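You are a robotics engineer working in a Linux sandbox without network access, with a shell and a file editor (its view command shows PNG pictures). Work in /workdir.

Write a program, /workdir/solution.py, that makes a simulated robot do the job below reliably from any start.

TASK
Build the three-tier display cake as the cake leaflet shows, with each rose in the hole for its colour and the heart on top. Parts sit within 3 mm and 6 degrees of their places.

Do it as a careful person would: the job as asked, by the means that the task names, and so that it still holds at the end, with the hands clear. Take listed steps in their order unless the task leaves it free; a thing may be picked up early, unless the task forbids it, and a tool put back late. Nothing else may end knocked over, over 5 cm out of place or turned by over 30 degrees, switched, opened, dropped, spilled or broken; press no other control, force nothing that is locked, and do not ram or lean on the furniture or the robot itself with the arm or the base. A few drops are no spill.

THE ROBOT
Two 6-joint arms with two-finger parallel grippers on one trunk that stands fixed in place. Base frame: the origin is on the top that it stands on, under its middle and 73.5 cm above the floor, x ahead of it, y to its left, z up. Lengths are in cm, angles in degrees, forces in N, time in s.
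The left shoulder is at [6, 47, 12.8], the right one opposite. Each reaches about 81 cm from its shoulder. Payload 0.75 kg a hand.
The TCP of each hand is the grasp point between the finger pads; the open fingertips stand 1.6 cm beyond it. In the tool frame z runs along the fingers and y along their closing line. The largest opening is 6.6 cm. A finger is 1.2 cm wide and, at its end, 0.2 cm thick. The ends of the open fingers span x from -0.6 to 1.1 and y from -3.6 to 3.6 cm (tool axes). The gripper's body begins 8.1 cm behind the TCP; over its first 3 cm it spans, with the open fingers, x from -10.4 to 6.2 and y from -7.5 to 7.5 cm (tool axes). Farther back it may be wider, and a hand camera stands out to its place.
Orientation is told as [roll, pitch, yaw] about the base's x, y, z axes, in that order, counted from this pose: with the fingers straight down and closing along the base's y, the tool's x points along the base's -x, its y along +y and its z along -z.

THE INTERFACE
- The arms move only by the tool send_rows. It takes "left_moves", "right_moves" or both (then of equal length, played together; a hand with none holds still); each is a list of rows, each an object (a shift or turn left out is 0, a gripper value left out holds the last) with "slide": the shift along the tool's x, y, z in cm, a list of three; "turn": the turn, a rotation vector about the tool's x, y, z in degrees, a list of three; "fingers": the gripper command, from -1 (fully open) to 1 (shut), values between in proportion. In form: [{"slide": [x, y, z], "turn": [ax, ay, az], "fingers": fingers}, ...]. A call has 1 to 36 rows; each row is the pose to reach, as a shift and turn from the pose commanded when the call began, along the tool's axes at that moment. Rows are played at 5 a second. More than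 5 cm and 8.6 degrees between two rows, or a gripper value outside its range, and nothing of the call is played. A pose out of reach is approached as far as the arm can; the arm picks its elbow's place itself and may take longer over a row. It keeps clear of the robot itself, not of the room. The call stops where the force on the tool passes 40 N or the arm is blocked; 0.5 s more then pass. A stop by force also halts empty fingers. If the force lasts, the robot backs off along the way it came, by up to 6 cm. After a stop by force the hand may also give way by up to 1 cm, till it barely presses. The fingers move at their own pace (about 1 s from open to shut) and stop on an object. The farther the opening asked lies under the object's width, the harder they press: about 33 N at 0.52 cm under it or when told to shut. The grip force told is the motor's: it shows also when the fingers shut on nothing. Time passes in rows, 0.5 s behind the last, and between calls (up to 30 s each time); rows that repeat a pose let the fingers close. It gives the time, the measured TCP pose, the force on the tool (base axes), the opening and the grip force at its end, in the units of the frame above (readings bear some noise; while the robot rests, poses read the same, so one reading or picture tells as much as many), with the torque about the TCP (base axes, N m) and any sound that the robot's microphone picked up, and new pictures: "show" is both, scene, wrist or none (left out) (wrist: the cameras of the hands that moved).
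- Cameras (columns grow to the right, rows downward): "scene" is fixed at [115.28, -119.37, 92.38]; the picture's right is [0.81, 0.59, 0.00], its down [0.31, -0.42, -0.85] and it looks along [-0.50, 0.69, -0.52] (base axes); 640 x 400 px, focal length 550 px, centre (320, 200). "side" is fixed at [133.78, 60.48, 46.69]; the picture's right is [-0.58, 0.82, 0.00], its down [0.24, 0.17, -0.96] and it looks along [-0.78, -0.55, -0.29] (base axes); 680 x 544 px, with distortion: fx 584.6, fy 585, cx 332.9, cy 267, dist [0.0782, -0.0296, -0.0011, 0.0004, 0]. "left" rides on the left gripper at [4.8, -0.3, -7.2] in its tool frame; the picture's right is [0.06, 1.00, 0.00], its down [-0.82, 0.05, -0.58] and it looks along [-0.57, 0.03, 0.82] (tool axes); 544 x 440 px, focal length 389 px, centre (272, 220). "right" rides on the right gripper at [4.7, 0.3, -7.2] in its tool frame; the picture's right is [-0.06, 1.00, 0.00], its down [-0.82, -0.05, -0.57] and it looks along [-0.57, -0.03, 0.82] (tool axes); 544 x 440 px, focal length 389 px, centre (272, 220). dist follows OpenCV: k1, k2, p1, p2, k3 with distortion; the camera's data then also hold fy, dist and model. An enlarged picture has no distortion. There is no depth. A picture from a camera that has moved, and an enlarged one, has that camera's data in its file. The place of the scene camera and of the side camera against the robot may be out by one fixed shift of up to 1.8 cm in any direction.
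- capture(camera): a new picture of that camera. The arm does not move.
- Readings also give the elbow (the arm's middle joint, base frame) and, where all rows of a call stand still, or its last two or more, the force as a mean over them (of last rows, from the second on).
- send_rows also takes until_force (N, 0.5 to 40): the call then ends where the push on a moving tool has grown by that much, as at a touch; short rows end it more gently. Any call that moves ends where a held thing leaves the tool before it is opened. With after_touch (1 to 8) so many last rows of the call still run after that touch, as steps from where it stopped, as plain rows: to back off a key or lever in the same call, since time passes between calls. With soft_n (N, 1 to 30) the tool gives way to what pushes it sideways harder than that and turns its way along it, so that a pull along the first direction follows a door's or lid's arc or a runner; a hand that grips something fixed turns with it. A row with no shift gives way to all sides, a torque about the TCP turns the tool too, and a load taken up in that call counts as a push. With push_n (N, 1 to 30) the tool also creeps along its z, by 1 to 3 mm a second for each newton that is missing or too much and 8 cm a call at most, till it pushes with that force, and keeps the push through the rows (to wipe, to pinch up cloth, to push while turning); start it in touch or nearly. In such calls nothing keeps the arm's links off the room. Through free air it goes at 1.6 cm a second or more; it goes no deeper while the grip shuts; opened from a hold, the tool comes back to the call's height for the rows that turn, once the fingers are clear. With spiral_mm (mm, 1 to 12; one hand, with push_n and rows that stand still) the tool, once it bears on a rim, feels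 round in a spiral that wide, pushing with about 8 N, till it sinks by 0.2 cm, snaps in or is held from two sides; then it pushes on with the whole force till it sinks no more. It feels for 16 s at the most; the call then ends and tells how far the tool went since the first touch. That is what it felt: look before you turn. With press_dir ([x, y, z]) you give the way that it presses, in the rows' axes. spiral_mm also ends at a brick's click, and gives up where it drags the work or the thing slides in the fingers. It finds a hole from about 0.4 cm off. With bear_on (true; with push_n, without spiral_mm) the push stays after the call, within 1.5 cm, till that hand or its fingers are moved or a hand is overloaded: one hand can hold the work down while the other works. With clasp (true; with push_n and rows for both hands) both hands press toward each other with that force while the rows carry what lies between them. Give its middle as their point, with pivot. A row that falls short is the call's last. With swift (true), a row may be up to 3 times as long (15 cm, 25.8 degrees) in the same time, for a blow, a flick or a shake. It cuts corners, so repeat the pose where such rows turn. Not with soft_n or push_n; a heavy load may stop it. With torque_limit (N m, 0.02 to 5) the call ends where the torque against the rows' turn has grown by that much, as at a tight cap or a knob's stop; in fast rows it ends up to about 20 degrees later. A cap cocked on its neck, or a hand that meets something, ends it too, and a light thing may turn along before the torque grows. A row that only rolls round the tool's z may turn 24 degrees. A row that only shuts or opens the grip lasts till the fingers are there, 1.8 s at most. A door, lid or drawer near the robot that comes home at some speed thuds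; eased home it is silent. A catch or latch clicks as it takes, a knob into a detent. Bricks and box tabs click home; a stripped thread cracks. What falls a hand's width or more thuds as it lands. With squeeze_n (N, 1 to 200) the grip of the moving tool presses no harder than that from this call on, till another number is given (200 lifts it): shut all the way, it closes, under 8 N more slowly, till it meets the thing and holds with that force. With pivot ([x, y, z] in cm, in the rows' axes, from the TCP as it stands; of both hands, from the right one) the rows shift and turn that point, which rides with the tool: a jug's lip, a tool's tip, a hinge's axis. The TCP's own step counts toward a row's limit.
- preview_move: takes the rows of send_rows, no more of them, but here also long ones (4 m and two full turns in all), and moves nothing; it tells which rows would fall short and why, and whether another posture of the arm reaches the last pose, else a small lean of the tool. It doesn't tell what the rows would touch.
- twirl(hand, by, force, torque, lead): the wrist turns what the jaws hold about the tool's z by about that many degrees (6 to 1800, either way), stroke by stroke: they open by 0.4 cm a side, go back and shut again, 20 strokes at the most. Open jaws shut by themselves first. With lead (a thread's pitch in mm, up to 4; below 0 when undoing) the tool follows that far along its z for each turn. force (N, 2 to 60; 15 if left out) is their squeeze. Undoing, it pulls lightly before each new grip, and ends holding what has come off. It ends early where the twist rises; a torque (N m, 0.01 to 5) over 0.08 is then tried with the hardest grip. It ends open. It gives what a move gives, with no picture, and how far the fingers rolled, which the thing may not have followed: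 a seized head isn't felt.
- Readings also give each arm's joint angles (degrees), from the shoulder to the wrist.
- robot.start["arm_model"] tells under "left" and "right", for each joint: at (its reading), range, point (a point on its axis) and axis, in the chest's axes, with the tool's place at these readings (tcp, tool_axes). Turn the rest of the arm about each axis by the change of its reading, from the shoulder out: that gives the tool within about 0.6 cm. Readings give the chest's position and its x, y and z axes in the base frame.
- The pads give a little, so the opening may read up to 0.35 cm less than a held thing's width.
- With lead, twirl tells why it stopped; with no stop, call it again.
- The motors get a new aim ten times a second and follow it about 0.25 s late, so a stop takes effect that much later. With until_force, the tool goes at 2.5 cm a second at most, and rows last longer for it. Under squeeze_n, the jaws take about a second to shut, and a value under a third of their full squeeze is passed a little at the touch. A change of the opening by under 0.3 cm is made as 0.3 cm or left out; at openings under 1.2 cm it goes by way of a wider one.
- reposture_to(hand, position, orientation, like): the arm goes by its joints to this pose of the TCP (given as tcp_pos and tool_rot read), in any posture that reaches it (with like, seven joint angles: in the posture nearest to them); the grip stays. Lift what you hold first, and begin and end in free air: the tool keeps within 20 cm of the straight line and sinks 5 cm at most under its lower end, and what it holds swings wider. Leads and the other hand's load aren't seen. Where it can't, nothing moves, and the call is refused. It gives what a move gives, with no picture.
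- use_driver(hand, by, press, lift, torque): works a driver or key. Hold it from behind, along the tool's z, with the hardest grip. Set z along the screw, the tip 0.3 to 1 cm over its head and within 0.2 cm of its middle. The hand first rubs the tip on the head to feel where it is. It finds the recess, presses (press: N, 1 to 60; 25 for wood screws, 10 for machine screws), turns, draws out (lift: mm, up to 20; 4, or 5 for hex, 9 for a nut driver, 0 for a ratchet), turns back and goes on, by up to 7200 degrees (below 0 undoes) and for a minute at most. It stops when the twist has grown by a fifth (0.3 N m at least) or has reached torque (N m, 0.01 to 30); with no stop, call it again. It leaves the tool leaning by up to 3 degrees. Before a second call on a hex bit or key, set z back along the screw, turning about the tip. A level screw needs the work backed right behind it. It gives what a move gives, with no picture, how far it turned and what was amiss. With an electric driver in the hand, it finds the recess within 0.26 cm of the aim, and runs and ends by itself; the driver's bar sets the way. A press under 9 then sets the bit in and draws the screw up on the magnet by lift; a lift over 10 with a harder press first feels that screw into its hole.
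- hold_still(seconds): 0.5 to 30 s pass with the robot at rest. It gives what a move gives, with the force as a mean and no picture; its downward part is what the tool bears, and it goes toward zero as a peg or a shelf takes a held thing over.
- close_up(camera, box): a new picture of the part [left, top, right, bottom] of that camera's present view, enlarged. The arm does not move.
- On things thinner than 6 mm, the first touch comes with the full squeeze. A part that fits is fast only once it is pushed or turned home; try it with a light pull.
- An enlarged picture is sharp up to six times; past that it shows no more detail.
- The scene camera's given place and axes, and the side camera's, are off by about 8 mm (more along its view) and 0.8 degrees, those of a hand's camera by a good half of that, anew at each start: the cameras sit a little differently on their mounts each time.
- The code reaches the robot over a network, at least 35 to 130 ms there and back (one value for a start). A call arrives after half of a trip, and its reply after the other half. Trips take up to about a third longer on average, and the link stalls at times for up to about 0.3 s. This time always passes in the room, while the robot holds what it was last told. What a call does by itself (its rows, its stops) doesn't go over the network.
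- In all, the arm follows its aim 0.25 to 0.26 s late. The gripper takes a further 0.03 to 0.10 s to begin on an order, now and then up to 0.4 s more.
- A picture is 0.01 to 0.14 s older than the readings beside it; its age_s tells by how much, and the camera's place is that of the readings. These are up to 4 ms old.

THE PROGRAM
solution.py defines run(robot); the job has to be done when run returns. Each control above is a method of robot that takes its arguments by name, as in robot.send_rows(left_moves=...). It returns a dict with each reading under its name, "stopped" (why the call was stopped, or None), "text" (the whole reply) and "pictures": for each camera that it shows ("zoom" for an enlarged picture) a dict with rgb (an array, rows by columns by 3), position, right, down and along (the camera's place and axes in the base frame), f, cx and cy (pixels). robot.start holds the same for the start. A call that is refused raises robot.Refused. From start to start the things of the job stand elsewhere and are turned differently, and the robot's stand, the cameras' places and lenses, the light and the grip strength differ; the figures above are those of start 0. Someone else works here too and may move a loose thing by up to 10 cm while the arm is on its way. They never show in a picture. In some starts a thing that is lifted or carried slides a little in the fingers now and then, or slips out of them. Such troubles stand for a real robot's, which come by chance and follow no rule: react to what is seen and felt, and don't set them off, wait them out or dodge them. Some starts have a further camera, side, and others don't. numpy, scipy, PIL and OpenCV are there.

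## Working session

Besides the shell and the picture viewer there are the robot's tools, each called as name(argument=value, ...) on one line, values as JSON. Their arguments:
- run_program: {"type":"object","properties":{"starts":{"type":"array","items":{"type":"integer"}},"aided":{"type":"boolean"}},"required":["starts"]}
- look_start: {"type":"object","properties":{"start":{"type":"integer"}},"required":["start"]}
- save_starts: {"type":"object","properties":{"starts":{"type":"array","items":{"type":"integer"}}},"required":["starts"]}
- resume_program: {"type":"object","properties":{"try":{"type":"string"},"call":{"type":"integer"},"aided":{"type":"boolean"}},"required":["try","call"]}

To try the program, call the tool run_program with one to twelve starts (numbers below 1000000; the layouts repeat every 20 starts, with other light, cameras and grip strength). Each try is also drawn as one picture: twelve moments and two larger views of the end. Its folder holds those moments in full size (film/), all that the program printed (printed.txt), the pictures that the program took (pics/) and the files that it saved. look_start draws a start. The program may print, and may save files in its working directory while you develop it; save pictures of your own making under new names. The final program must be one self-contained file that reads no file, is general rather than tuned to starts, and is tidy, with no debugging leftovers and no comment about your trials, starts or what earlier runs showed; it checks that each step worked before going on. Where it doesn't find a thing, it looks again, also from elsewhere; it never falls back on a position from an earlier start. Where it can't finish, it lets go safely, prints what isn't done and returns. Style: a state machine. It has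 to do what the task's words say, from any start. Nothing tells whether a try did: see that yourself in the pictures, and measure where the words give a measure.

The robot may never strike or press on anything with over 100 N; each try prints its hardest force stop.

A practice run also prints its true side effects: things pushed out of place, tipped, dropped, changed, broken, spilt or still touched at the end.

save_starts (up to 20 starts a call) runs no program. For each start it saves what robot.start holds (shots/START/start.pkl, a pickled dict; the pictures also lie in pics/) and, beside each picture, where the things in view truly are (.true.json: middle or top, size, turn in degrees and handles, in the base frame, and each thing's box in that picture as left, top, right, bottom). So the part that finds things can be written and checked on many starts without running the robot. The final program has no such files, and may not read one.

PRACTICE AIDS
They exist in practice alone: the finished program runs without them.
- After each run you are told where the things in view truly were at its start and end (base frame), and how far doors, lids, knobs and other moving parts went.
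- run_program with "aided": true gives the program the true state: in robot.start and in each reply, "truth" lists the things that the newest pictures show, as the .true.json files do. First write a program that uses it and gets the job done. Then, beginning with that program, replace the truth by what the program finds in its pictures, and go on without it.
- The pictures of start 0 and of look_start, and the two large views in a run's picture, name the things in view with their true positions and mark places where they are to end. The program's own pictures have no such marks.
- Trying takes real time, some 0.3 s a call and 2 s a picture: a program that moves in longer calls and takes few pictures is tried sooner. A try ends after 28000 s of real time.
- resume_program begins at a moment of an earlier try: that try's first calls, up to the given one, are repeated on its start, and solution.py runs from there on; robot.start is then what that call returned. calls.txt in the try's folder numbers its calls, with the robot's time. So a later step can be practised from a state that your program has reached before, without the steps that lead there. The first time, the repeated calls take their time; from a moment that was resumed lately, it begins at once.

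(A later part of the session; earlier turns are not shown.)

```bash
cd /workdir && cat src/80_build.py exp/dev.py mk.sh
```

```text
# ---------------------------------------------------------------------------------------------- the state machine

SIDES = {"left": 1, "right": -1}
SQUEEZE = {"pillar": 12, "heart": 10, "middle": 30, "top": 25, **dict.fromkeys(ROSES, 6)}
SURVEY_POINTS = [(40, 34, 2), (56, 36, 2), (60, 20, 2), (62, 4, 2), (46, 20, 2), (36, 16, 2)]  # on the left; mirrored on the right
ROUGH_AIM, FINE_AIM = spread(0.25, 3), spread([0.06, 0.06, 0.15], [1.5, 1.5, 3])
GRASP_AIM, TIER_AIM = spread([0.1, 0.1, 0.12], 2), spread([0.08, 0.08, 0.15], [0.7, 0.7, 1])


class Builder:
    """Builds the cake.  Each state is a method that does one thing, checks it, and returns the next state."""

    def __init__(self, robot):
        self.robot = robot
        self.arms = [Arm(robot, side) for side in SIDES]
        self.scene = Scene(robot, self.arms)
        self.transfer = self.arm = self.part = self.place = self.target = None
        self.foreseen, self.skipped, self.visits = set(), set(), collections.Counter()

    def run(self, state):
        while state:
            self.visits[state.__name__] += 1
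            try:
                state = state()
            except (Interrupted, self.robot.Refused) as trouble:
                print(f"In state {state.__name__}: {trouble}")
                state = None if state == self.finish else self.recover if self.visits["recover"] < 25 else self.finish

    # ------------------------------------------------------------------------------------------ what the states share

    def other(self, arm):
        return self.arms[1 - self.arms.index(arm)]

    def obstacles(self, without=None):
        return [body for body in self.scene.bodies + self.scene.strayed if body is not without] + [Table]

    def planner(self):
        return Planner(self.arms, self.scene.board, self.obstacles())

    def go(self, arm, q, extra=()):
        path = arm.route(q, self.obstacles() + self.other(arm).bodies() + list(extra))
        if path is None:
            raise Interrupted(f"the {arm.side} arm finds no free way")
        arm.follow(path, 0.6 if arm.held else 1)

    def park(self, arm, extra=()):
        side = SIDES[arm.side]
        q = arm.joints_for(pose([34, 54 * side, 28], tool_rot(10 * side, 0)))
        if np.abs(q - arm.q).max() > 5:
            self.go(arm, q, extra)

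    def aim_camera(self, arm, point, away, elevations, subject=None, extra=()):
        """Brings a hand's camera to where it has a clear view of a point; tells whether it did."""
        other = self.other(arm).bodies()
        bodies = self.obstacles() + other + list(extra)
        for q in viewpoints(arm, np.asarray(point, float), away, elevations, bodies, self.obstacles(subject) + other)[:4]:
            if path := arm.route(q, bodies):
                arm.opening_asked = FULL_OPENING
                arm.follow(path)
                return True
        return False

    def cake(self):
        """The tiers that are in the cake, by their kinds."""
        return {tier.kind: tier for tier in self.scene.of_kind(*TIER_TOP) if tier.kind == "bottom" or tier.seat}

    def open_places(self, step):
        tier, kinds = step
        filled = {body.seat for body in self.scene.bodies}
        return [place for kind in kinds for place in places_on(self.cake()[tier], kind) if place not in filled]

    def steps_left(self):
        """The leaflet's steps from the first one that isn't done."""
        for index, step in enumerate(LEAFLET_STEPS):
            if step[0] not in self.cake() or set(self.open_places(step)) - self.skipped:
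                return LEAFLET_STEPS[index:]
        return []

    def take_stock(self):
        """Notes which parts sit in their places now."""
        for part in self.scene.of_kind(*SUNK):
            if part.seat and not part.seat.holds(part):
                part.seat = None
                part.ride_on(None)
        for step in LEAFLET_STEPS:
            for place in self.open_places(step) if step[0] in self.cake() else ():
                for part in self.scene.bodies:
                    if not part.bearer and place.holds(part):
                        part.seat = place
                        part.ride_on(place.bearer)
                        break

    def goal(self, rise):
        """The tool's pose at which the held part is so far above its target."""
        return raised(self.target.at, rise * UP) @ inverse(self.part.offset)

    def look_at_work(self, in_touch=False):
        """Looks at the held part and its place; tells whether both are still there."""
        arms = [self.arm, self.other(self.arm)] if self.arm.is_laden() else [self.arm]
        self.scene.look(arms, self.part.at[:3, 3], 4 + self.part.radius, in_touch)
        return self.arm.held is not None and self.place.bearer in self.scene.bodies

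    # ------------------------------------------------------------------------------------------ the states

    def prepare(self):
        """Takes the arms aside, measures where their cameras sit, and finds the board."""
        for arm in self.arms:
            side = SIDES[arm.side]
            arm.take_known_aim(arm.joints_for(pose([38, 42 * side, 30], tool_rot(-10 * side, 0))))
            views = []
            for opening in (0.8, 2.4, 4.2):
                arm.set_fingers(opening)
                views.append((View(arm.picture()), [Body(kind, at) for kind, at in arm.fingers()]))
            arm.mount = fit_mount(arm.mount, views[::-1])
            self.park(arm)
        return self.survey if any(self.scene.find_board() for _ in range(2)) else self.finish

    def survey(self):
        """Looks for missing things: where they were lost, or else over the whole table."""
        scene, clutter = self.scene, [Body("clutter", pose())]
        near, scene.lost_at = scene.lost_at[:3], []
        views = [view for point in near or WHOLE_TABLE for view in scene.look([], point, 17)]
        scene.search(views, ("bottom", "middle"))
        for arm in self.arms:
            side = SIDES[arm.side]
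            points = [p for p in near for _ in range(2) if p[1] * side > -8] if near else np.multiply(SURVEY_POINTS, [1, side, 1])
            if len(points) and not arm.held and scene.missing():
                self.park(self.other(arm), clutter)
                for point in points:
                    if self.aim_camera(arm, point, 27, (45, 85), extra=clutter):
                        views += [view for view in scene.look([arm]) if view.fit > 0.25]
        scene.search(views, KIT)
        print("Not found:", ", ".join(NAMES[kind] for kind in scene.missing()) or "nothing")
        return self.choose

    def choose(self):
        """Decides what to do next."""
        scene = self.scene
        self.take_stock()
        if scene.lost_at:
            return self.survey
        steps = self.steps_left()
        if not steps:
            return self.verify
        if "bottom" in scene.missing() or self.visits["approach"] > 80:
            return self.survey if self.may_retry("bottom tier", 3) and self.visits["approach"] <= 80 else self.finish
        if self.arm and self.arm.held:
            return self.carry
        places = [place for place in self.open_places(steps[0]) if place not in self.skipped]
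        parts = [part for part in scene.of_kind(*{place.kind for place in places}) if not part.seat]
        planner, transfer = self.planner(), None
        if len(steps) not in self.foreseen:
            transfer = planner.foresee(steps, self.cake())
            self.foreseen |= set() if transfer and self.may_retry("fetch", 8) else {len(steps)}
        transfer = transfer or planner.choose(parts, places)
        if transfer:
            self.transfer, self.arm, self.part, self.place = transfer, transfer.arm, transfer.part, transfer.place
            print(f"The {self.arm.side} arm takes a {NAMES[self.part.kind]} to {'the cake' if self.place.final else 'a better spot'}.")
            return self.approach
        if self.may_retry(len(steps), 2):
            return self.survey
        if places[0].kind not in ROSES:
            return self.finish
        self.skipped |= set(places)
        return self.choose

    def may_retry(self, what, times):
        self.visits[what] += 1
        return self.visits[what] <= times

    def approach(self):
        """Brings the open hand before the part and checks that the part is still there."""
        arm, part = self.arm, self.part
        self.park(self.other(arm))
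        expected = part.at @ self.transfer.tool
        arm.opening_asked = widest_opening(expected, self.transfer.width, self.obstacles(part))
        self.go(arm, arm.nearest_joints(raised(expected, STAND_OFF * way_out(arm, expected, self.obstacles()))))
        self.scene.look([arm], part.middle)
        moved = gap(expected, part.at @ self.transfer.tool, part.middle)
        return self.take if part in self.scene.bodies and length(moved[:3]) < 0.7 and length(moved[3:]) < 12 else self.choose

    def take(self):
        """Puts the fingers about the part, shuts them, and checks the opening."""
        arm, part = self.arm, self.part
        for _ in range(3):
            self.transfer = self.planner().amended(self.transfer, arm.hand.at)
            if self.transfer.safety <= 0:
                part.failures[arm.side] += 1
                return self.withdraw
            tool, width = self.transfer.tool, self.transfer.width
            goal = part.at @ tool
            arm.opening_asked = widest_opening(goal, width, self.obstacles(part))
            arm.settle(raised(goal, 2 * way_out(arm, goal, self.obstacles())), PAD, ROUGH_AIM)
            self.scene.look([arm], part.middle)
            if part not in self.scene.bodies:
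                return self.withdraw
            moved = gap(goal, part.at @ tool, apply(goal, PAD))
            if length(moved[:3]) < 0.3 and length(moved[3:]) < 4:
                break
        arm.follow([arm.nearest_joints(raised(goal, moved[:3]))], 0.3)
        arm.settle(raised(goal, moved[:3]), PAD, GRASP_AIM, 4)
        arm.set_fingers(0, squeeze_n=SQUEEZE[part.kind])
        part.ride_on(arm.hand)
        part.offset = nudged(inverse(tool), gap(inverse(tool), part.offset, PAD) * [1, 0, 1, 0, 1, 0], PAD)  # the pads set it square
        arm.held = part
        if -0.9 < arm.opening - width < 0.5 + 0.5 * (width < 1):
            return self.lift
        print(f"The fingers stopped at {arm.opening:.2f} cm, not at about {width} cm.")
        part.failures[arm.side] += 1
        return self.release

    def lift(self):
        """Lifts the part, and sees how it lies in the fingers."""
        arm, part = self.arm, self.part
        goal = raised(arm.hand.at, 4 * UP)
        arm.slide(4 * UP, 0.25, in_touch=True)
        arm.settle(goal, PAD, spread(0.6, 5), 3)
        self.scene.look([arm], part.middle)
        if arm.held:
            return self.carry
        part.failures[arm.side] += 1
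        return self.choose

    def carry(self):
        """Brings the held part over a place that the arm can put it in as it holds it."""
        arm, part, steps = self.arm, self.part, self.steps_left()
        places = [place for place in self.open_places(steps[0]) if place.kind == part.kind] if steps else []
        places = [self.place] * (self.place in places or not self.place.final) + places
        rests = resting_places(part.kind, self.scene.board, self.obstacles(part))
        if not self.may_retry(("carry", self.visits["approach"]), 4):
            places = []
        self.target = self.planner().set_down(arm, itertools.chain(places, rests))
        if self.target is None or not self.may_retry(("rest", self.visits["approach"]), 8):
            return self.finish
        self.place = self.target.bearer
        self.park(self.other(arm))
        self.go(arm, arm.nearest_joints(self.goal(self.place.sunk + 1.8)))
        if arm.is_laden():
            self.aim_camera(self.other(arm), self.target.middle, 19, (-5, 15), part)
        return self.align if self.look_at_work() else self.choose

    def align(self):
        """Brings the part's lower end just over its hole, till pictures show it to be there."""
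        arm, rise = self.arm, self.place.sunk - self.target.offset[2, 3] + 0.35
        tolerance = TIER_AIM if arm.is_laden() else FINE_AIM if self.place.sunk else ROUGH_AIM
        for _ in range(4):
            if length(gap(arm.hand.at, self.goal(rise))[:2]) > 1.5:
                return self.carry
            arm.settle(self.goal(rise), self.part.offset[:3, 3], tolerance)
            if not self.look_at_work():
                return self.choose
            if arm.fine_step(self.goal(rise), self.part.offset[:3, 3], tolerance)[1] < 1.8:
                break
        return self.insert

    def insert(self):
        """Lowers the part into its place, and checks that it goes in."""
        arm, part, place = self.arm, self.part, self.place
        for rise in sorted({max(place.sunk - 0.8 - self.target.offset[2, 3], 0), 0}, reverse=True):
            arm.press(self.goal(rise), part.offset[:3, 3], TIER_AIM if arm.is_laden() else FINE_AIM)
            if not self.look_at_work(in_touch=True):
                return self.choose
            off = gap(raised(self.target.at, rise * UP), part.at)
            if place.sunk and (off[2] > 0.45 or length(off[:2]) > 0.3):
                print(f"The {NAMES[part.kind]} doesn't go in.")
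                arm.slide((place.sunk + 0.5) * UP, 0.25, in_touch=True)
                return self.carry
        return self.release

    def release(self):
        """Opens the fingers as far as there is room."""
        arm, part = self.arm, self.part
        part.ride_on(None)
        arm.held = None
        if self.target and self.target.offset[2, 3] and length(part.at[:3, 3] - self.target.middle) < 1:
            part.at = raised(part.at, -self.target.offset[2, 3] * UP)
        arm.set_fingers(widest_opening(arm.hand.at, max(arm.opening, self.transfer.width), self.obstacles(part)))
        return self.withdraw

    def withdraw(self):
        """Takes the open hand away, and sees where the part has come to rest."""
        arm, part, scene = self.arm, self.part, self.scene
        arm.slide(STAND_OFF * way_out(arm, arm.hand.at, self.obstacles()), 0.25, in_touch=True)
        if part in scene.bodies:
            part.doubt = spread(0.2, 5)
            scene.look([arm], part.middle, 4 + part.radius)
            self.take_stock()
            if self.place.final:
                print(f"The {NAMES[part.kind]} {'sits' if part.seat else 'does not sit'} in its place.")
                part.failures[arm.side] += not part.seat
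        self.target = None
        return self.choose

    def recover(self):
        """After a move that ended early: gets the arms free, and sees what is still in the hand."""
        for arm in self.arms:
            if arm.held and arm.is_shut():
                self.scene.lose(arm.held)
            if not arm.aim_known:
                if not arm.held:
                    arm.opening_asked = max(arm.opening, 1)
                if arm.gaps(arm.q[None], self.obstacles(), 4)[0] < 3:
                    arm.slide(5 * (UP if arm.held else way_out(arm, arm.hand.at, self.obstacles())), 0.4, in_touch=True)
                arm.take_known_aim(arm.nearest_joints(arm.hand.at, 30) - arm.sag(arm.q))
        if self.arm:
            self.part.failures[self.arm.side] += 1
            self.scene.look([self.arm], self.part.middle, 12)
        return self.choose

    def verify(self):
        """Looks at the finished cake from both sides."""
        bottom = self.cake()["bottom"]
        for arm in self.arms:
            self.park(self.other(arm))
            if self.aim_camera(arm, bottom.middle + 9 * UP, 32, (10, 40)):
                self.scene.look([arm], bottom.middle + 12 * UP, 16)
        self.take_stock()
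        return self.choose if self.steps_left() and self.may_retry("repair", 3) else self.finish

    def finish(self):
        """Takes the hands away and tells what isn't done."""
        for arm in self.arms:
            self.park(arm)
        left = collections.Counter(KIT) - collections.Counter(body.kind for body in self.scene.bodies if body.seat or body.kind == "bottom")
        print("Not in place: " + ", ".join(f"{count} x {NAMES[kind]}" for kind, count in left.items()) if left else "The cake is built.")


def run(robot):
    builder = Builder(robot)
    builder.run(builder.prepare)

# ======================= development hook (not part of the final program)
import pickle, time, traceback, glob, os, sys
np.set_printoptions(precision=2,suppress=True,linewidth=220)
LOG=[]; LOOKS=[]; STATES=[]; DEV=dict(n=0,t=0,truth=None)
class Recorder:
    def __init__(s,robot): s.robot=robot; s.start=robot.start; s.Refused=robot.Refused; s.keep('start',{},robot.start)
    def keep(s,name,k,r):
        d={a:b for a,b in r.items() if a not in('pictures','text','arm_model')}
        d['pictures']={c:{a:b for a,b in p.items() if a!='rgb'} for c,p in r.get('pictures',{}).items()}
        d.update(call=name,args=k,n=DEV['n'],cpu=time.process_time(),wall=time.time()); LOG.append(d); DEV['t']=r.get('time_s',DEV['t'])
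        for p in r.get('pictures',{}).values(): p['n']=DEV['n']
        if r.get('pictures') and r.get('truth'): DEV['truth']=r['truth']
        if r.get('stopped'): print('   STOP',DEV['n'],r['stopped'])
        if 'sound' in r: print('   SOUND',DEV['n'],r['sound'])
    def __getattr__(s,name):
        def f(**k):
            DEV['n']+=1; r=getattr(s.robot,name)(**k); s.keep(name,k,r); return r
        return f
_vinit=View.__init__
def vinit(s,picture,*a,**k): _vinit(s,picture,*a,**k); s.n=picture.get('n')
View.__init__=vinit
TK={'bottom tier':'bottom','middle tier':'middle','top tier':'top','pillar':'pillar','red rose':'red','pink rose':'pink','yellow rose':'yellow'}
def snapshot(scene,views,tag):
    for v in views:
        LOOKS.append(dict(n=v.n,tag=tag,at=v.at,f=v.f,centre=v.centre,cam=v.arm.side if v.arm else 'zoom',fit=getattr(v,'fit',None),riders=v.riders,
            clouds=[np.column_stack([c.centres,c.radii]) for c in v.obstacles if c.kind=='arm'],fingers=[(b.kind,b.at) for b in v.obstacles if b.kind!='arm'],
            bodies=[(b.kind,b.at,id(b),'seat' if b.seat else 'held' if b.bearer else '') for b in scene.bodies],missing=scene.missing(),truth=DEV['truth']))
_look=Scene.look
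def look(s,arms,*a,**k):
    b=DEV['b']; p=b.part; at0=p.at if p else None; off0=p.offset if p else None; h0=[x.calibration.links(x.q)[2] for x in arms]
    V=_look(s,arms,*a,**k); snapshot(s,V,DEV['state']); txt='   look %s'%[v.n for v in V]
    for x,v,h in zip(arms,V,h0): g=gap(h,x.hand.at); txt+=' %s fit %.2f hand %.2f/%.1f'%(x.side[0],v.fit,length(g[:3]),length(g[3:]))
    if p in s.bodies and DEV['state'] not in('survey','verify'):
        ag=agreement([o.seek(3) for o in outlines_of(V,[p],s.bodies)]); g=gap(at0,p.at); txt+=' | part a %.2f d%s %.0f'%(ag,g[:3],length(g[3:]))
        if b.target and b.arm.held: txt+=' | to target %s tilt %.1f'%(p.at[:3,3]-b.target.middle,angle_between(p.axis,b.target.at[:3,2]))+(' yaw %.1f'%gap(b.target.at,p.at)[5] if p.kind in SYMMETRY else '')
        elif DEV['state']=='withdraw' and b.place: txt+=' | to place %s tilt %.1f'%(p.at[:3,3]-b.place.middle,angle_between(p.axis,b.place.at[:3,2]))
        if b.arm.held and DEV['state']=='lift': g=gap(inverse(b.transfer.tool),p.offset,PAD); txt+=' | in hand %s w %.2f'%(g,b.arm.opening)
    print(txt); return V
Scene.look=look
if LIMIT.get('trust'):
    _amiss=Scene.is_amiss; _loosen=Scene.loosen; _release=Builder.release
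    Scene.is_amiss=lambda s,body,*a: body is DEV['b'].part and DEV['state'] in('approach','take') and not body.bearer and _amiss(s,body,*a) and presence(body,a[0],s.bodies)[0]<.1
    def loosen(s,body,slack=1.):
        _loosen(s,body,slack)
        if body.is_held() and body.kind in SMALL_PARTS or DEV['state']=='withdraw' and body is DEV['b'].part and DEV['b'].place.sunk and body.kind in SMALL_PARTS: body.doubt=spread(.003,.03)
    Scene.loosen=loosen
    def release(b):
        r=_release(b)
        if b.target and b.place.sunk and b.part.kind in SMALL_PARTS: b.part.at=pose(b.place.middle,turn_onto(b.part.axis,UP)@b.part.at[:3,:3])
        return r
    release.__name__='release'; Builder.release=release
MOVES=[]; _follow=Arm.follow
def follow(a,path,pace=1.,in_touch=False):
    q0=a.q.copy(); _follow(a,path,pace,in_touch); g=gap(a.tool_at(path[-1]),a.hand.at)
    MOVES.append(dict(n=DEV['n'],side=a.side,q0=q0,end=np.array(path[-1]),q=a.q.copy(),aim=a.aim.copy(),extra=a.extra_sag.copy(),held=a.held and a.held.kind,state=DEV['state'],off=g))
    if length(g[:3])>.8: print('   MISSED',DEV['n'],g,'q',a.q,'err',a.q-path[-1],'extra',a.extra_sag)
Arm.follow=follow
def dump(b):
    r=b.robot.hold_still(seconds=.5)
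    STATES.append(dict(n=DEV['n'],key=(r['time_s'],tuple(r['left_tcp_pos']),tuple(r['right_tcp_pos'])),pics={c:dict(p,rgb=np.zeros(p['rgb'].shape[:2]+(1,),bool)[...,:0]) for c,p in b.robot.start['pictures'].items()},
        arms=[dict(values=a.calibration.values,doubt=a.calibration.doubt,sightings=dict(a.calibration.sightings),attrs={k:getattr(a,k) for k in('mount','aim','aim_known','extra_sag','opening_asked')}) for a in b.arms],
        camera=(b.scene.camera.at,b.scene.camera.doubt),bodies=[(x.kind,x.at,x.doubt) for x in b.scene.bodies],foreseen=set(b.foreseen)))
    return DEV['n']
def restore(robot):
    r=robot.start; key=(r['time_s'],tuple(r['left_tcp_pos']),tuple(r['right_tcp_pos'])); best=(1e9,None)
    for f in glob.glob('/workdir/runs/*/states.pkl'):
        for s in pickle.load(open(f,'rb')):
            d=abs(s['key'][0]-key[0])*.01+length(np.subtract(s['key'][1],key[1]))+length(np.subtract(s['key'][2],key[2]))
            if d<best[0]: best=d,s,f
    s=best[1]; print('resumed from',best[2],s['n'],round(best[0],2)); robot.start=dict(r,pictures=s['pics']); b=Builder(robot); DEV['n']=0
    for a,d in zip(b.arms,s['arms']):
        a.calibration.take(d['values']); a.calibration.doubt=d['doubt']; a.calibration.sightings=d['sightings']; a.__dict__.update(d['attrs']); a.note(r)
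    b.scene.camera.at,b.scene.camera.doubt=s['camera']; b.scene.bodies=[Body(*x) for x in s['bodies']]; b.scene.board=b.scene.bodies[0]; b.foreseen=s['foreseen']
    return b
def save():
    for name,x in(('log',LOG),('looks',LOOKS),('states',STATES),('moves',MOVES)): pickle.dump(x,open(name+'.pkl','wb'))
class Enough(BaseException): pass
def wrap_state(name):
    f=getattr(Builder,name)
    @functools.wraps(f)
    def g(b):
        DEV['state']=name; extra=''
        if name=='choose' and not any(a.held for a in b.arms) and not b.scene.lost_at:
            extra=' RESUME %d'%dump(b)
            if sum(bool(x.seat) for x in b.scene.bodies)>=LIMIT['seated'] or b.visits['approach']>=LIMIT['transfers']: raise Enough
        if name=='approach':
            T=b.part.at@b.transfer.tool; extra=' %s %s axis %s tool z %s y %s -> %s safety %.2f w %.1f'%(b.part.kind,b.part.middle,b.part.axis,T[:3,2],T[:3,1],b.place.middle,b.transfer.safety,b.transfer.width)
        print('[%d t%d cpu%d] %s%s'%(DEV['n'],DEV['t'],time.process_time(),name,extra),flush=True); return f(b)
    setattr(Builder,name,g)
for name,f in list(Builder.__dict__.items()):
    if name in STATE_NAMES: wrap_state(name)
def run(robot):
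    robot=Recorder(robot); out=sys.stdout; sys.stdout=open('trace.txt','w',buffering=1)
    try:
        if robot.start['time_s']>1: b=DEV['b']=restore(robot); b.run(b.choose)
        else: b=DEV['b']=Builder(robot); b.run(b.prepare)
    except Enough: pass
    except Exception: traceback.print_exc(file=sys.stdout); traceback.print_exc(file=out)
    save(); sys.stdout.close(); sys.stdout=out
    import resource
    print('seated',sum(bool(x.seat) for x in b.scene.bodies),'visits',{k:b.visits[k] for k in('survey','approach','recover')},'calls',DEV['n'],'cpu',round(time.process_time()),'MB',resource.getrusage(0).ru_maxrss//1024)
#!/bin/bash
# mk.sh final | mk.sh [seated transfers]
cd /workdir
if [ "$1" = final ]; then cat src/*.py > solution.py; else
( cat src/*.py; echo "LIMIT=dict(seated=${1:-99},transfers=${2:-60},trust=${3:-0}); STATE_NAMES='prepare survey choose approach take lift carry align insert release withdraw recover verify finish nudge inspect press'.split()"; cat exp/dev.py ) > solution.py; fi
python3 -c "import ast;ast.parse(open('solution.py').read())"
```

```bash
cd /workdir && cat src/50_reach.py src/55_calibration.py src/60_arm.py
```

```text
# ---------------------------------------------------------------------------------------------- reach and clearance

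SHOULDERS = {"left": np.array([6.0, 47.0, 12.8]), "right": np.array([6.0, -47.0, 12.8])}
UPPER_ARM, FOREARM, WRIST_TO_TCP, ELBOW_BEND = 30.594, 30.0, 20.0, 11.31
JOINT_LOW, JOINT_HIGH = np.array([-130, -90, 20, -170, 7, -170]), np.array([130, 68, 165, 170, 123, 170])
JOINT_RESERVE = np.array([5, 3, 12, 8, 6, 8])
FINGERS_DOWN = np.diag([-1.0, 1.0, -1.0])
CAMERA_IN_TOOL, CAMERA_LOOKS = np.array([4.75, 0, -7.2]), unit([-0.57, 0, 0.82])
FULL_OPENING = 6.6


def links(shoulder, q):
    """The elbow, the wrist and the tool's pose for joint angles."""
    q = np.moveaxis(np.asarray(q, float), -1, 0)
    waist = spin(2, q[0])
    forearm = waist @ spin(1, q[1] + q[2])
    rot = forearm @ spin(2, q[3]) @ spin(1, q[4]) @ spin(2, q[5])
    elbow = shoulder + UPPER_ARM * (waist @ spin(1, q[1] + ELBOW_BEND))[..., 2]
    wrist = elbow + FOREARM * forearm[..., 2]
    return elbow, wrist, pose(wrist + WRIST_TO_TCP * rot[..., 2], rot)


def joints_for(shoulder, tool, least_bend=0.1):
    """The joint angles for tool poses.  A wrist that lies too far out is drawn in till the elbow has the least bend."""
    w = tool[..., :3, 3] - WRIST_TO_TCP * tool[..., :3, 2] - shoulder
    far = np.clip(length(w), 1, length(UPPER_ARM * heading(0) + FOREARM * heading(least_bend)))
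    bend = np.degrees(np.arccos((far ** 2 - UPPER_ARM ** 2 - FOREARM ** 2) / (2 * UPPER_ARM * FOREARM)))
    lean = np.degrees(np.arctan2(length(w[..., :2]), w[..., 2])
                      - np.arccos((far ** 2 + UPPER_ARM ** 2 - FOREARM ** 2) / (2 * UPPER_ARM * far)))
    m = np.swapaxes(spin(2, bearing(w)) @ spin(1, lean + bend), -1, -2) @ tool[..., :3, :3]
    return np.stack([bearing(w), lean - ELBOW_BEND, bend + ELBOW_BEND, bearing(m[..., 2]), angle_between(m[..., 2], UP),
                     bearing(m[..., 2, :] * [-1, 1, 1])], -1)


def spare_travel(q):
    """How far the joints are from their limits, in units of the reserve that a plan should keep."""
    return (np.minimum(q - JOINT_LOW, JOINT_HIGH - q) / JOINT_RESERVE).min(-1)


def tool_rot(azimuth, tilt, roll=0.0):
    """The fingers lean from straight down toward an azimuth; with no roll the camera is under the hand."""
    return spin(2, azimuth) @ spin(1, -np.asarray(tilt)) @ FINGERS_DOWN @ spin(2, roll)


def finger_balls(opening):
    """Balls (x, y, z, radius in the tool's axes) that cover the two fingers."""
    balls = []
    for back in (0, 0.5, 1.1, 1.8, 2.7, 3.7, 4.8, 6.0):
        xs = np.linspace(0.05 - 0.36 * back, 0.95 + 0.2 * back, 3)
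        ys = (0.05,) if back == 0 else (0.05 + 0.1 * back, 0.12 + 0.44 * back)
        balls += [(x, side * (opening / 2 + y), 1.55 - back, 0.05) for x in xs for y in ys for side in (1, -1)]
    return np.array(balls)


def palm_balls(opening):
    """Balls that cover the rest of the hand."""
    balls = [(x, side * (opening / 2 + y), z, 1.2) for x, z in ((1.9, -5.3), (-1.3, -5.6), (1.5, -7.4)) for y in (1.6, 3.0)
             for side in (1, -1)]
    balls += [(x, y, -9.7, 1.9) for x in (-0.7, 1.0) for y in np.linspace(-6, 6, 7)]
    balls += [(5.2, 0, -8.0, 1.3), (4.0, 0, -10.0, 1.2), (-5.0, 0, -13.0, 2.2)]
    balls += [(x, y, z, 1.4) for x, z in ((-9.3, -11.0), (-7.9, -10.0), (-6.6, -9.1), (-7.4, -12.5)) for y in (-1.1, 1.1)]
    return np.array(balls + [(0, 0, z, 3.8) for z in (-13.5, -16.5, -20)])


@functools.cache
def body_balls(kind):
    """Balls that cover a part, in its own axes."""
    shape = SHAPES[kind]
    balls = []
    for x, y, z0, z1, r in shape.drums:
        if r < 1.5:
            inset = min(r, (z1 - z0) / 2)
            balls += [(x, y, z, r) for z in np.linspace(z0 + inset, z1 - inset, int((z1 - z0) / r) + 1)]
        else:
            balls += [(*(r * out[:2]), z, 0.1) for out in heading(np.arange(0, 360, 15)) for z in (z0, z1)]
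    if shape.blocks:
        balls += [(*corner, 0.05) for corner in shape.edges[::3, 0]]
    return np.array(balls)


def moved_balls(at, balls):
    points = apply(at, balls[:, :3])
    return np.concatenate([points, np.broadcast_to(balls[:, 3:], points.shape[:-1] + (1,))], -1)


class Table:
    """The table top with the arms' bases on it, as something to keep clear of."""

    kind, middle, radius = "table", np.zeros(3), np.inf

    @staticmethod
    def distance(points, within=np.inf):
        out = np.hypot(points[..., 0] - SHOULDERS["left"][0], np.abs(points[..., 1]) - SHOULDERS["left"][1])
        return np.minimum(points[..., 2], np.maximum(out - 11, points[..., 2] - 18))


def clearance(balls, bodies, enough=3.0):
    """For each set of balls the least gap to the bodies, up to `enough`."""
    points, radii = balls[..., :3], balls[..., 3]
    least = np.full(len(balls), float(enough))
    middles = (points.max(-2) + points.min(-2)) / 2
    spans = (length(points - middles[:, None]) + radii).max(-1)
    for body in bodies:
        near = (length(middles - body.middle) - spans - body.radius < least) & (least > -0.5)
        if near.any():
            gaps = body.distance(points[near], enough + radii[near]) - radii[near]
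            least[near] = np.minimum(least[near], gaps.min(-1))
    return least


def finger_clearance(tools, opening, bodies, enough):
    """The fingers' gap at tool poses.  They may come closer to the table and the board, which a touch doesn't move."""
    balls = moved_balls(tools, finger_balls(opening))
    firm = [body for body in bodies if body.kind in ("table", "board")]
    return np.minimum(clearance(balls, firm, enough) + 0.15, clearance(balls, [b for b in bodies if b not in firm], enough))

# ---------------------------------------------------------------------------------------------- calibration

class Calibration:
    """What an arm's readings miss, learnt from where pictures show its hand to be.

    The values are the joints' offsets, a step of the arm's base and a step of the tool.
    """

    USUAL = np.r_[np.zeros(12), -0.155, np.zeros(5)]
    DEVIATION = np.array([0.9, 0.3, 0.4, 2.6, 1.4, 2.5, 1.6, 1.6, 0.15, 0.25, 0.3, 0.01, 0.04, 0.04, 0.05, 0.12, 0.08, 0.01])
    UNEXPLAINED = spread(0.03, 0.09)

    def __init__(self, shoulder):
        self.shoulder = shoulder
        self.sightings = {}
        self.take(self.USUAL)
        self.doubt = np.diag(self.DEVIATION ** 2)

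    def take(self, values):
        self.values = values
        self.base, self.tip = pose(self.shoulder + values[6:9], turn(values[9:12])), pose(values[12:15], turn(values[15:]))

    def links(self, q):
        elbow, wrist, tool = links(np.zeros(3), q + self.values[:6])
        return apply(self.base, elbow), apply(self.base, wrist), self.base @ tool @ self.tip

    def joints_for(self, tool, *least_bend):
        return joints_for(np.zeros(3), inverse(self.base) @ tool @ inverse(self.tip), *least_bend) - self.values[:6]

    def tools(self, q):
        """The tool's poses at sets of joints, and how they change with the values."""
        values, poses = self.values, []
        for step in np.vstack([1e-3 * np.eye(len(values)), np.zeros(len(values))]):
            self.take(values + step)
            poses.append(self.links(q)[2])
        return poses[-1], np.stack([steps_between(poses[-1], other) * 1e3 for other in poses[:-1]], -1)

    def hand(self, q):
        """The hand at one set of joints, with its doubt."""
        (at,), (rates,) = self.tools(q[None])
        return Thing(at, rates @ self.doubt @ rates.T + 2 * self.UNEXPLAINED)

    def learn(self, q, at, firmness):
        """Takes in a pose of the tool, with the inverse of its covariance.  It replaces one at like joints."""
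        self.sightings[tuple(q // 3)] = q, at, firmness @ np.linalg.inv(np.eye(6) + self.UNEXPLAINED @ firmness)
        q, seen, firmness = map(np.array, zip(*self.sightings.values()))
        weight, prior = np.ones(len(q)), np.diag(self.DEVIATION ** -2)
        for repeat in range(4):
            expected, rates = self.tools(q)
            error = steps_between(expected, seen)
            if repeat:
                weight = 1 / (1 + np.einsum("ni,nij,nj->n", error, firmness, error) / 15)
            pull = np.swapaxes(rates, 1, 2) @ (firmness * weight[:, None, None])
            self.doubt = np.linalg.inv(prior + (pull @ rates).sum(0))
            self.take(self.values + self.doubt @ (np.einsum("nij,nj->i", pull, error) + prior @ (self.USUAL - self.values)))

# ---------------------------------------------------------------------------------------------- the arms

FRICTION_LAG = np.array([0.30, 0.62, 0.40, 0.15, 0.17, 0.30])  # how far each joint trails its aim when it moves
LEAST_STEP = np.array([0.3, 0.4, 0.35, 0.3, 0.3, 0.4])  # a joint that breaks loose jumps about so far
LANDING_SPREAD = np.array([0.12, 0.17, 0.15, 0.12, 0.12, 0.15])
MOST_SAG = np.array([0.6, 1.0, 1.0, 0.8, 0.8, 0.8])  # how far an aim may be corrected; more would lean on something
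LIFTS = ((3, 0), (6, 0), (6, 3), (10, 2), (15, 5), (21, 8), (28, 12))  # ways up and toward the shoulder, for detours
JOINT_SETS = np.array(list(itertools.product((False, True), repeat=6)))[1:]


class Interrupted(Exception):
    """A move ended early, or what was to be done can't go on as planned."""


class Arm:
    """One arm.  `q` are the joints as read, `aim` the joints as commanded, `hand` is where the tool truly is."""

    def __init__(self, robot, side):
        self.robot, self.side, self.shoulder = robot, side, SHOULDERS[side]
        self.signs = np.array([-1, 1, 1, -1, 1, -1] if side == "left" else [1] * 6)  # of the joints' readings
        self.calibration, self.correction = Calibration(self.shoulder), np.eye(4)
        self.hand, self.held = Thing(np.eye(4)), None
        self.note(robot.start)
        self.mount = inverse(links(self.shoulder, self.q)[2]) @ camera_pose(robot.start["pictures"][side])
        self.extra_sag, self.opening_asked = np.zeros(6), FULL_OPENING
        self.aim, self.aim_known = self.q - self.sag(self.q), False

    def note(self, reply):
        rot = Rotation.from_euler("xyz", reply[self.side + "_tool_rot"], degrees=True).as_matrix() @ FINGERS_DOWN
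        self.q = joints_for(self.shoulder, pose(reply[self.side + "_tcp_pos"], rot))
        self.is_twisted = np.abs(np.delete(reply[self.side + "_joint angles"], 2) * self.signs - self.q).max() > 6
        self.opening = reply[self.side + "_gripper_width"]
        self.hand.at = self.tool_at(self.q)
        return reply

    def believe(self, hand):
        """Takes the hand's present pose and doubt as given, also for the poses near it."""
        self.correction = hand.at @ inverse(self.calibration.links(self.q)[2])
        self.hand.at, self.hand.doubt = hand.at, hand.doubt

    def picture(self):
        return self.robot.capture(camera=self.side)["pictures"][self.side]

    def is_shut(self):
        return self.opening < 0.15

    def is_laden(self):
        return self.held is not None and self.held.kind in TIER_TOP

    def tool_at(self, q):
        return self.correction @ self.calibration.links(q)[2]

    def joints_for(self, tool):
        return self.calibration.joints_for(inverse(self.correction) @ tool)

    def nearest_joints(self, tool, least_bend=8):
        """The joints for a pose of the tool, or for the nearest one that the arm can take."""
        return np.clip(self.calibration.joints_for(inverse(self.correction) @ tool, least_bend), JOINT_LOW - 2, JOINT_HIGH + 2)

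    def balls(self, q, opening):
        """Balls that cover the hand (without its fingers) and the forearm at sets of joints."""
        elbow, wrist, tool = self.calibration.links(q)
        along = wrist[..., None, :] + (elbow - wrist)[..., None, :] * np.linspace(0.15, 1, 7)[:, None]
        forearm = np.concatenate([along, np.full(along.shape[:-1] + (1,), 3.8)], -1)
        return np.concatenate([moved_balls(tool, palm_balls(opening)), forearm], -2)

    def fingers(self):
        """The kinds of the two fingers and their poses in the tool's axes."""
        return [(kind, pose([0, side * self.opening / 2, 0])) for kind, side in (("finger+", 1), ("finger-", -1))]

    def bodies(self):
        """The arm as it stands now."""
        upper_arm = np.linspace([*self.shoulder, 5], [*self.calibration.links(self.q)[0], 5], 6)
        return [Cloud(np.vstack([self.balls(self.q, self.opening), upper_arm]))] + [
            Body(kind, self.hand.at @ at) for kind, at in self.fingers()]

    def gaps(self, q, bodies, enough):
        """The least gap of the arm, and of what it holds, to the bodies at each set of joints."""
        tools, opening = self.tool_at(q), max(self.opening, self.opening_asked)
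        balls = [self.balls(q, opening), moved_balls(tools, finger_balls(opening)[::3])]
        if self.held:
            balls.append(moved_balls(tools @ self.held.offset, body_balls(self.held.kind)))
        return clearance(np.concatenate(balls, -2), [body for body in bodies if body is not self.held], enough)

    def route(self, goal, bodies, margin=2.5):
        """Joint angles that lead clear of the bodies to the goal, or None.  Near its ends the margin is less."""
        ends = np.array([self.q, goal])
        end_places, end_gaps = self.tool_at(ends)[:, :3, 3], self.gaps(ends, bodies, margin)

        def is_free(start, end):
            q = np.linspace(start, end, int(np.abs((end - start) * [1, 1, 0.8, 0.4, 0.4, 0.25]).max() / 1.5) + 3)
            tools = self.tool_at(q)
            needed = (end_gaps - 0.15 + 0.3 * length(tools[:, None, :3, 3] - end_places)).min(1)
            if self.is_laden() and angle_between((tools @ self.held.offset)[:, :3, 2], UP).max() > 25:
                return False
            return (self.gaps(q, bodies, margin) >= np.minimum(needed, margin - 0.01)).all()

        if is_free(*ends):
            return [goal]
        lifted = []
        for q in ends:
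            tool, inward = self.tool_at(q), -heading(q[0])
            options = self.joints_for(np.array([raised(tool, rise * UP + back * inward) for rise, back in LIFTS]))
            lifted.append([q] + [option for option in options if spare_travel(option) > 0 and is_free(q, option)])
        paths = [[a, b] for a in lifted[0] for b in lifted[1]]
        paths += [[a, (a + b) / 2 - [0, up, 0, 0, 0, 0], b] for a, b in paths for up in (10, 25)]
        paths.sort(key=lambda path: np.abs(np.diff([self.q, *path, goal], axis=0)).max(1).sum())
        for _ in range(150):
            a, b = (options[RANDOM.integers(len(options))] for options in lifted)
            paths.append([a, (a + b) / 2 + RANDOM.normal([0, -15, 0, 0, 0, 0], [25, 15, 20, 30, 25, 30]), b])
        for path in paths:
            if spare_travel(path[1]) > -0.1 and all(is_free(a, b) for a, b in zip(path, path[1:])):
                path = [self.q, *path, goal]
                return [b for a, b in zip(path, path[1:]) if np.abs(a - b).max() > 1e-6]
        return None

    def sag(self, q):
        """How far the joints give under the weight of the arm and its load."""
        upper, fore = np.sin(np.radians([q[1] + ELBOW_BEND, q[1] + q[2]]))
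        out, sideways, _ = spin(2, -q[0]) @ links(self.shoulder, q)[2][:3, 2]
        return np.array([0, 0.6 + upper - 0.2 * out, 0.55 + 0.3 * out, -0.55 * sideways * fore, 0.05, 0]) + self.extra_sag

    def take_known_aim(self, q):
        """Goes to a posture by the joints, which also tells what pose later rows are counted from."""
        tool = links(self.shoulder, q)[2]
        orientation = Rotation.from_matrix(tool[:3, :3] @ FINGERS_DOWN).as_euler("xyz", degrees=True)
        like = np.insert(q * self.signs, 2, 0)
        self.note(self.robot.reposture_to(hand=self.side, position=tool[:3, 3].tolist(), orientation=orientation.tolist(),
                                          like=like.tolist()))
        self.aim, self.aim_known, self.extra_sag = q, True, np.zeros(6)

    def send(self, aims, pace=1.0, rest=1, **options):
        """Plays joint aims as rows; a pace under 1 makes the rows shorter."""
        rows = []
        for start, end in zip([self.aim] + list(aims), aims):
            tools = links(self.shoulder, np.linspace(start, end, 9))[2]
            way = length(np.diff(tools[:, :3, 3], axis=0)).max() * 8 / 4.2
            swing = length(steps_between(tools[:-1], tools[1:])[:, 3:]).max() * 8 / 8.0
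            count = int(max(way, swing, np.abs(end - start).max() / 12) / pace) + 1
            rows += list(np.linspace(start, end, count + 1)[1:])
        rows += [rows[-1]] * rest
        while rows:
            now, rows = rows[:22], rows[22:]
            steps = inverse(links(self.shoulder, self.aim)[2]) @ links(self.shoulder, now)[2]
            fingers = float(np.clip(1 - 2 * self.opening_asked / FULL_OPENING, -1, 1))
            moves = [{"slide": s[:3, 3].tolist(), "turn": turn_of(s[:3, :3]).tolist(), "fingers": fingers} for s in steps]
            reply = self.note(self.robot.send_rows(**{self.side + "_moves": moves}, **options))
            self.aim = now[-1]
            if reply["stopped"] or self.is_twisted:
                self.aim, self.aim_known = self.q - self.sag(self.q), False
                raise Interrupted(f"the {self.side} arm: {reply['stopped'] or 'it has taken another posture'}")

    def follow(self, path, pace=1.0, in_touch=False):
        """Moves through joint angles, aiming ahead for weight and friction, and learns from where it lands."""
        aims = []
        self.extra_sag *= 1 - min(np.abs(path[-1] - self.q).max() / 60, 0.5)
        for start, end in zip([self.q] + list(path), path):
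            moving = np.clip((end - start) / 0.15, -1, 1)
            aims += [q - self.sag(q) + FRICTION_LAG * moving for q in (start, end)]
        self.send(aims, pace)
        if not in_touch:
            self.extra_sag = np.clip(self.extra_sag + 0.5 * np.abs(moving) * (self.q - end), -MOST_SAG, MOST_SAG)

    def slide(self, shift, pace=0.5, in_touch=False):
        """Moves the tool straight, without turning it."""
        tools = [raised(self.hand.at, shift * share) for share in np.linspace(0, 1, int(length(shift) / 2.5) + 2)[1:]]
        self.follow(self.nearest_joints(np.array(tools)), pace, in_touch)

    def fine_step(self, goal, point, tolerance):
        """Joints that bring a point of the tool nearest to its goal when as few joints as needed break loose.

        The tolerance is a covariance of the step.  It also returns the present error in units of the tolerance.
        """
        wanted = self.nearest_joints(goal) - self.q
        tools = self.tool_at(self.q + wanted / 2 + np.vstack([np.zeros(6), 0.01 * np.eye(6)])) @ pose(point)
        rates = np.linalg.solve(np.linalg.cholesky(tolerance), steps_between(tools[[0] * 6], tools[1:]).T / 0.01)
        error, options = rates @ wanted, []
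        for chosen in JOINT_SETS:
            step = np.linalg.solve((rates * chosen).T @ (rates * chosen) + 0.3 * np.eye(6), (rates * chosen).T @ error + 0.3 * wanted)
            step = np.sign(step) * np.maximum(np.abs(step), LEAST_STEP) * chosen
            options.append((((error - rates @ step) ** 2).sum() + ((rates * chosen * LANDING_SPREAD) ** 2).sum(), step))
        return self.q + min(options, key=lambda option: option[0])[1], length(error)

    def settle(self, goal, point, tolerance, tries=10):
        """Corrects the tool's pose till it is within the tolerance; returns the error left, in units of it."""
        for attempt in range(tries + 1):
            q, error = self.fine_step(goal, point, tolerance)
            if error < 1 + 0.1 * attempt or attempt == tries:
                return error
            self.follow([q], 0.3)

    def press(self, goal, point, tolerance):
        """Like settle, where the tool may touch something: it only insists on the height, and not for long."""
        sag = self.extra_sag.copy()
        for _ in range(3):
            self.follow([self.fine_step(goal, point, tolerance)[0]], 0.15)
            if (apply(self.hand.at, point) - apply(goal, point))[2] < 0.25:
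                break
        self.extra_sag = sag

    def set_fingers(self, opening, **options):
        self.opening_asked = min(opening, FULL_OPENING)
        self.send([self.aim], rest=6, **options)
```

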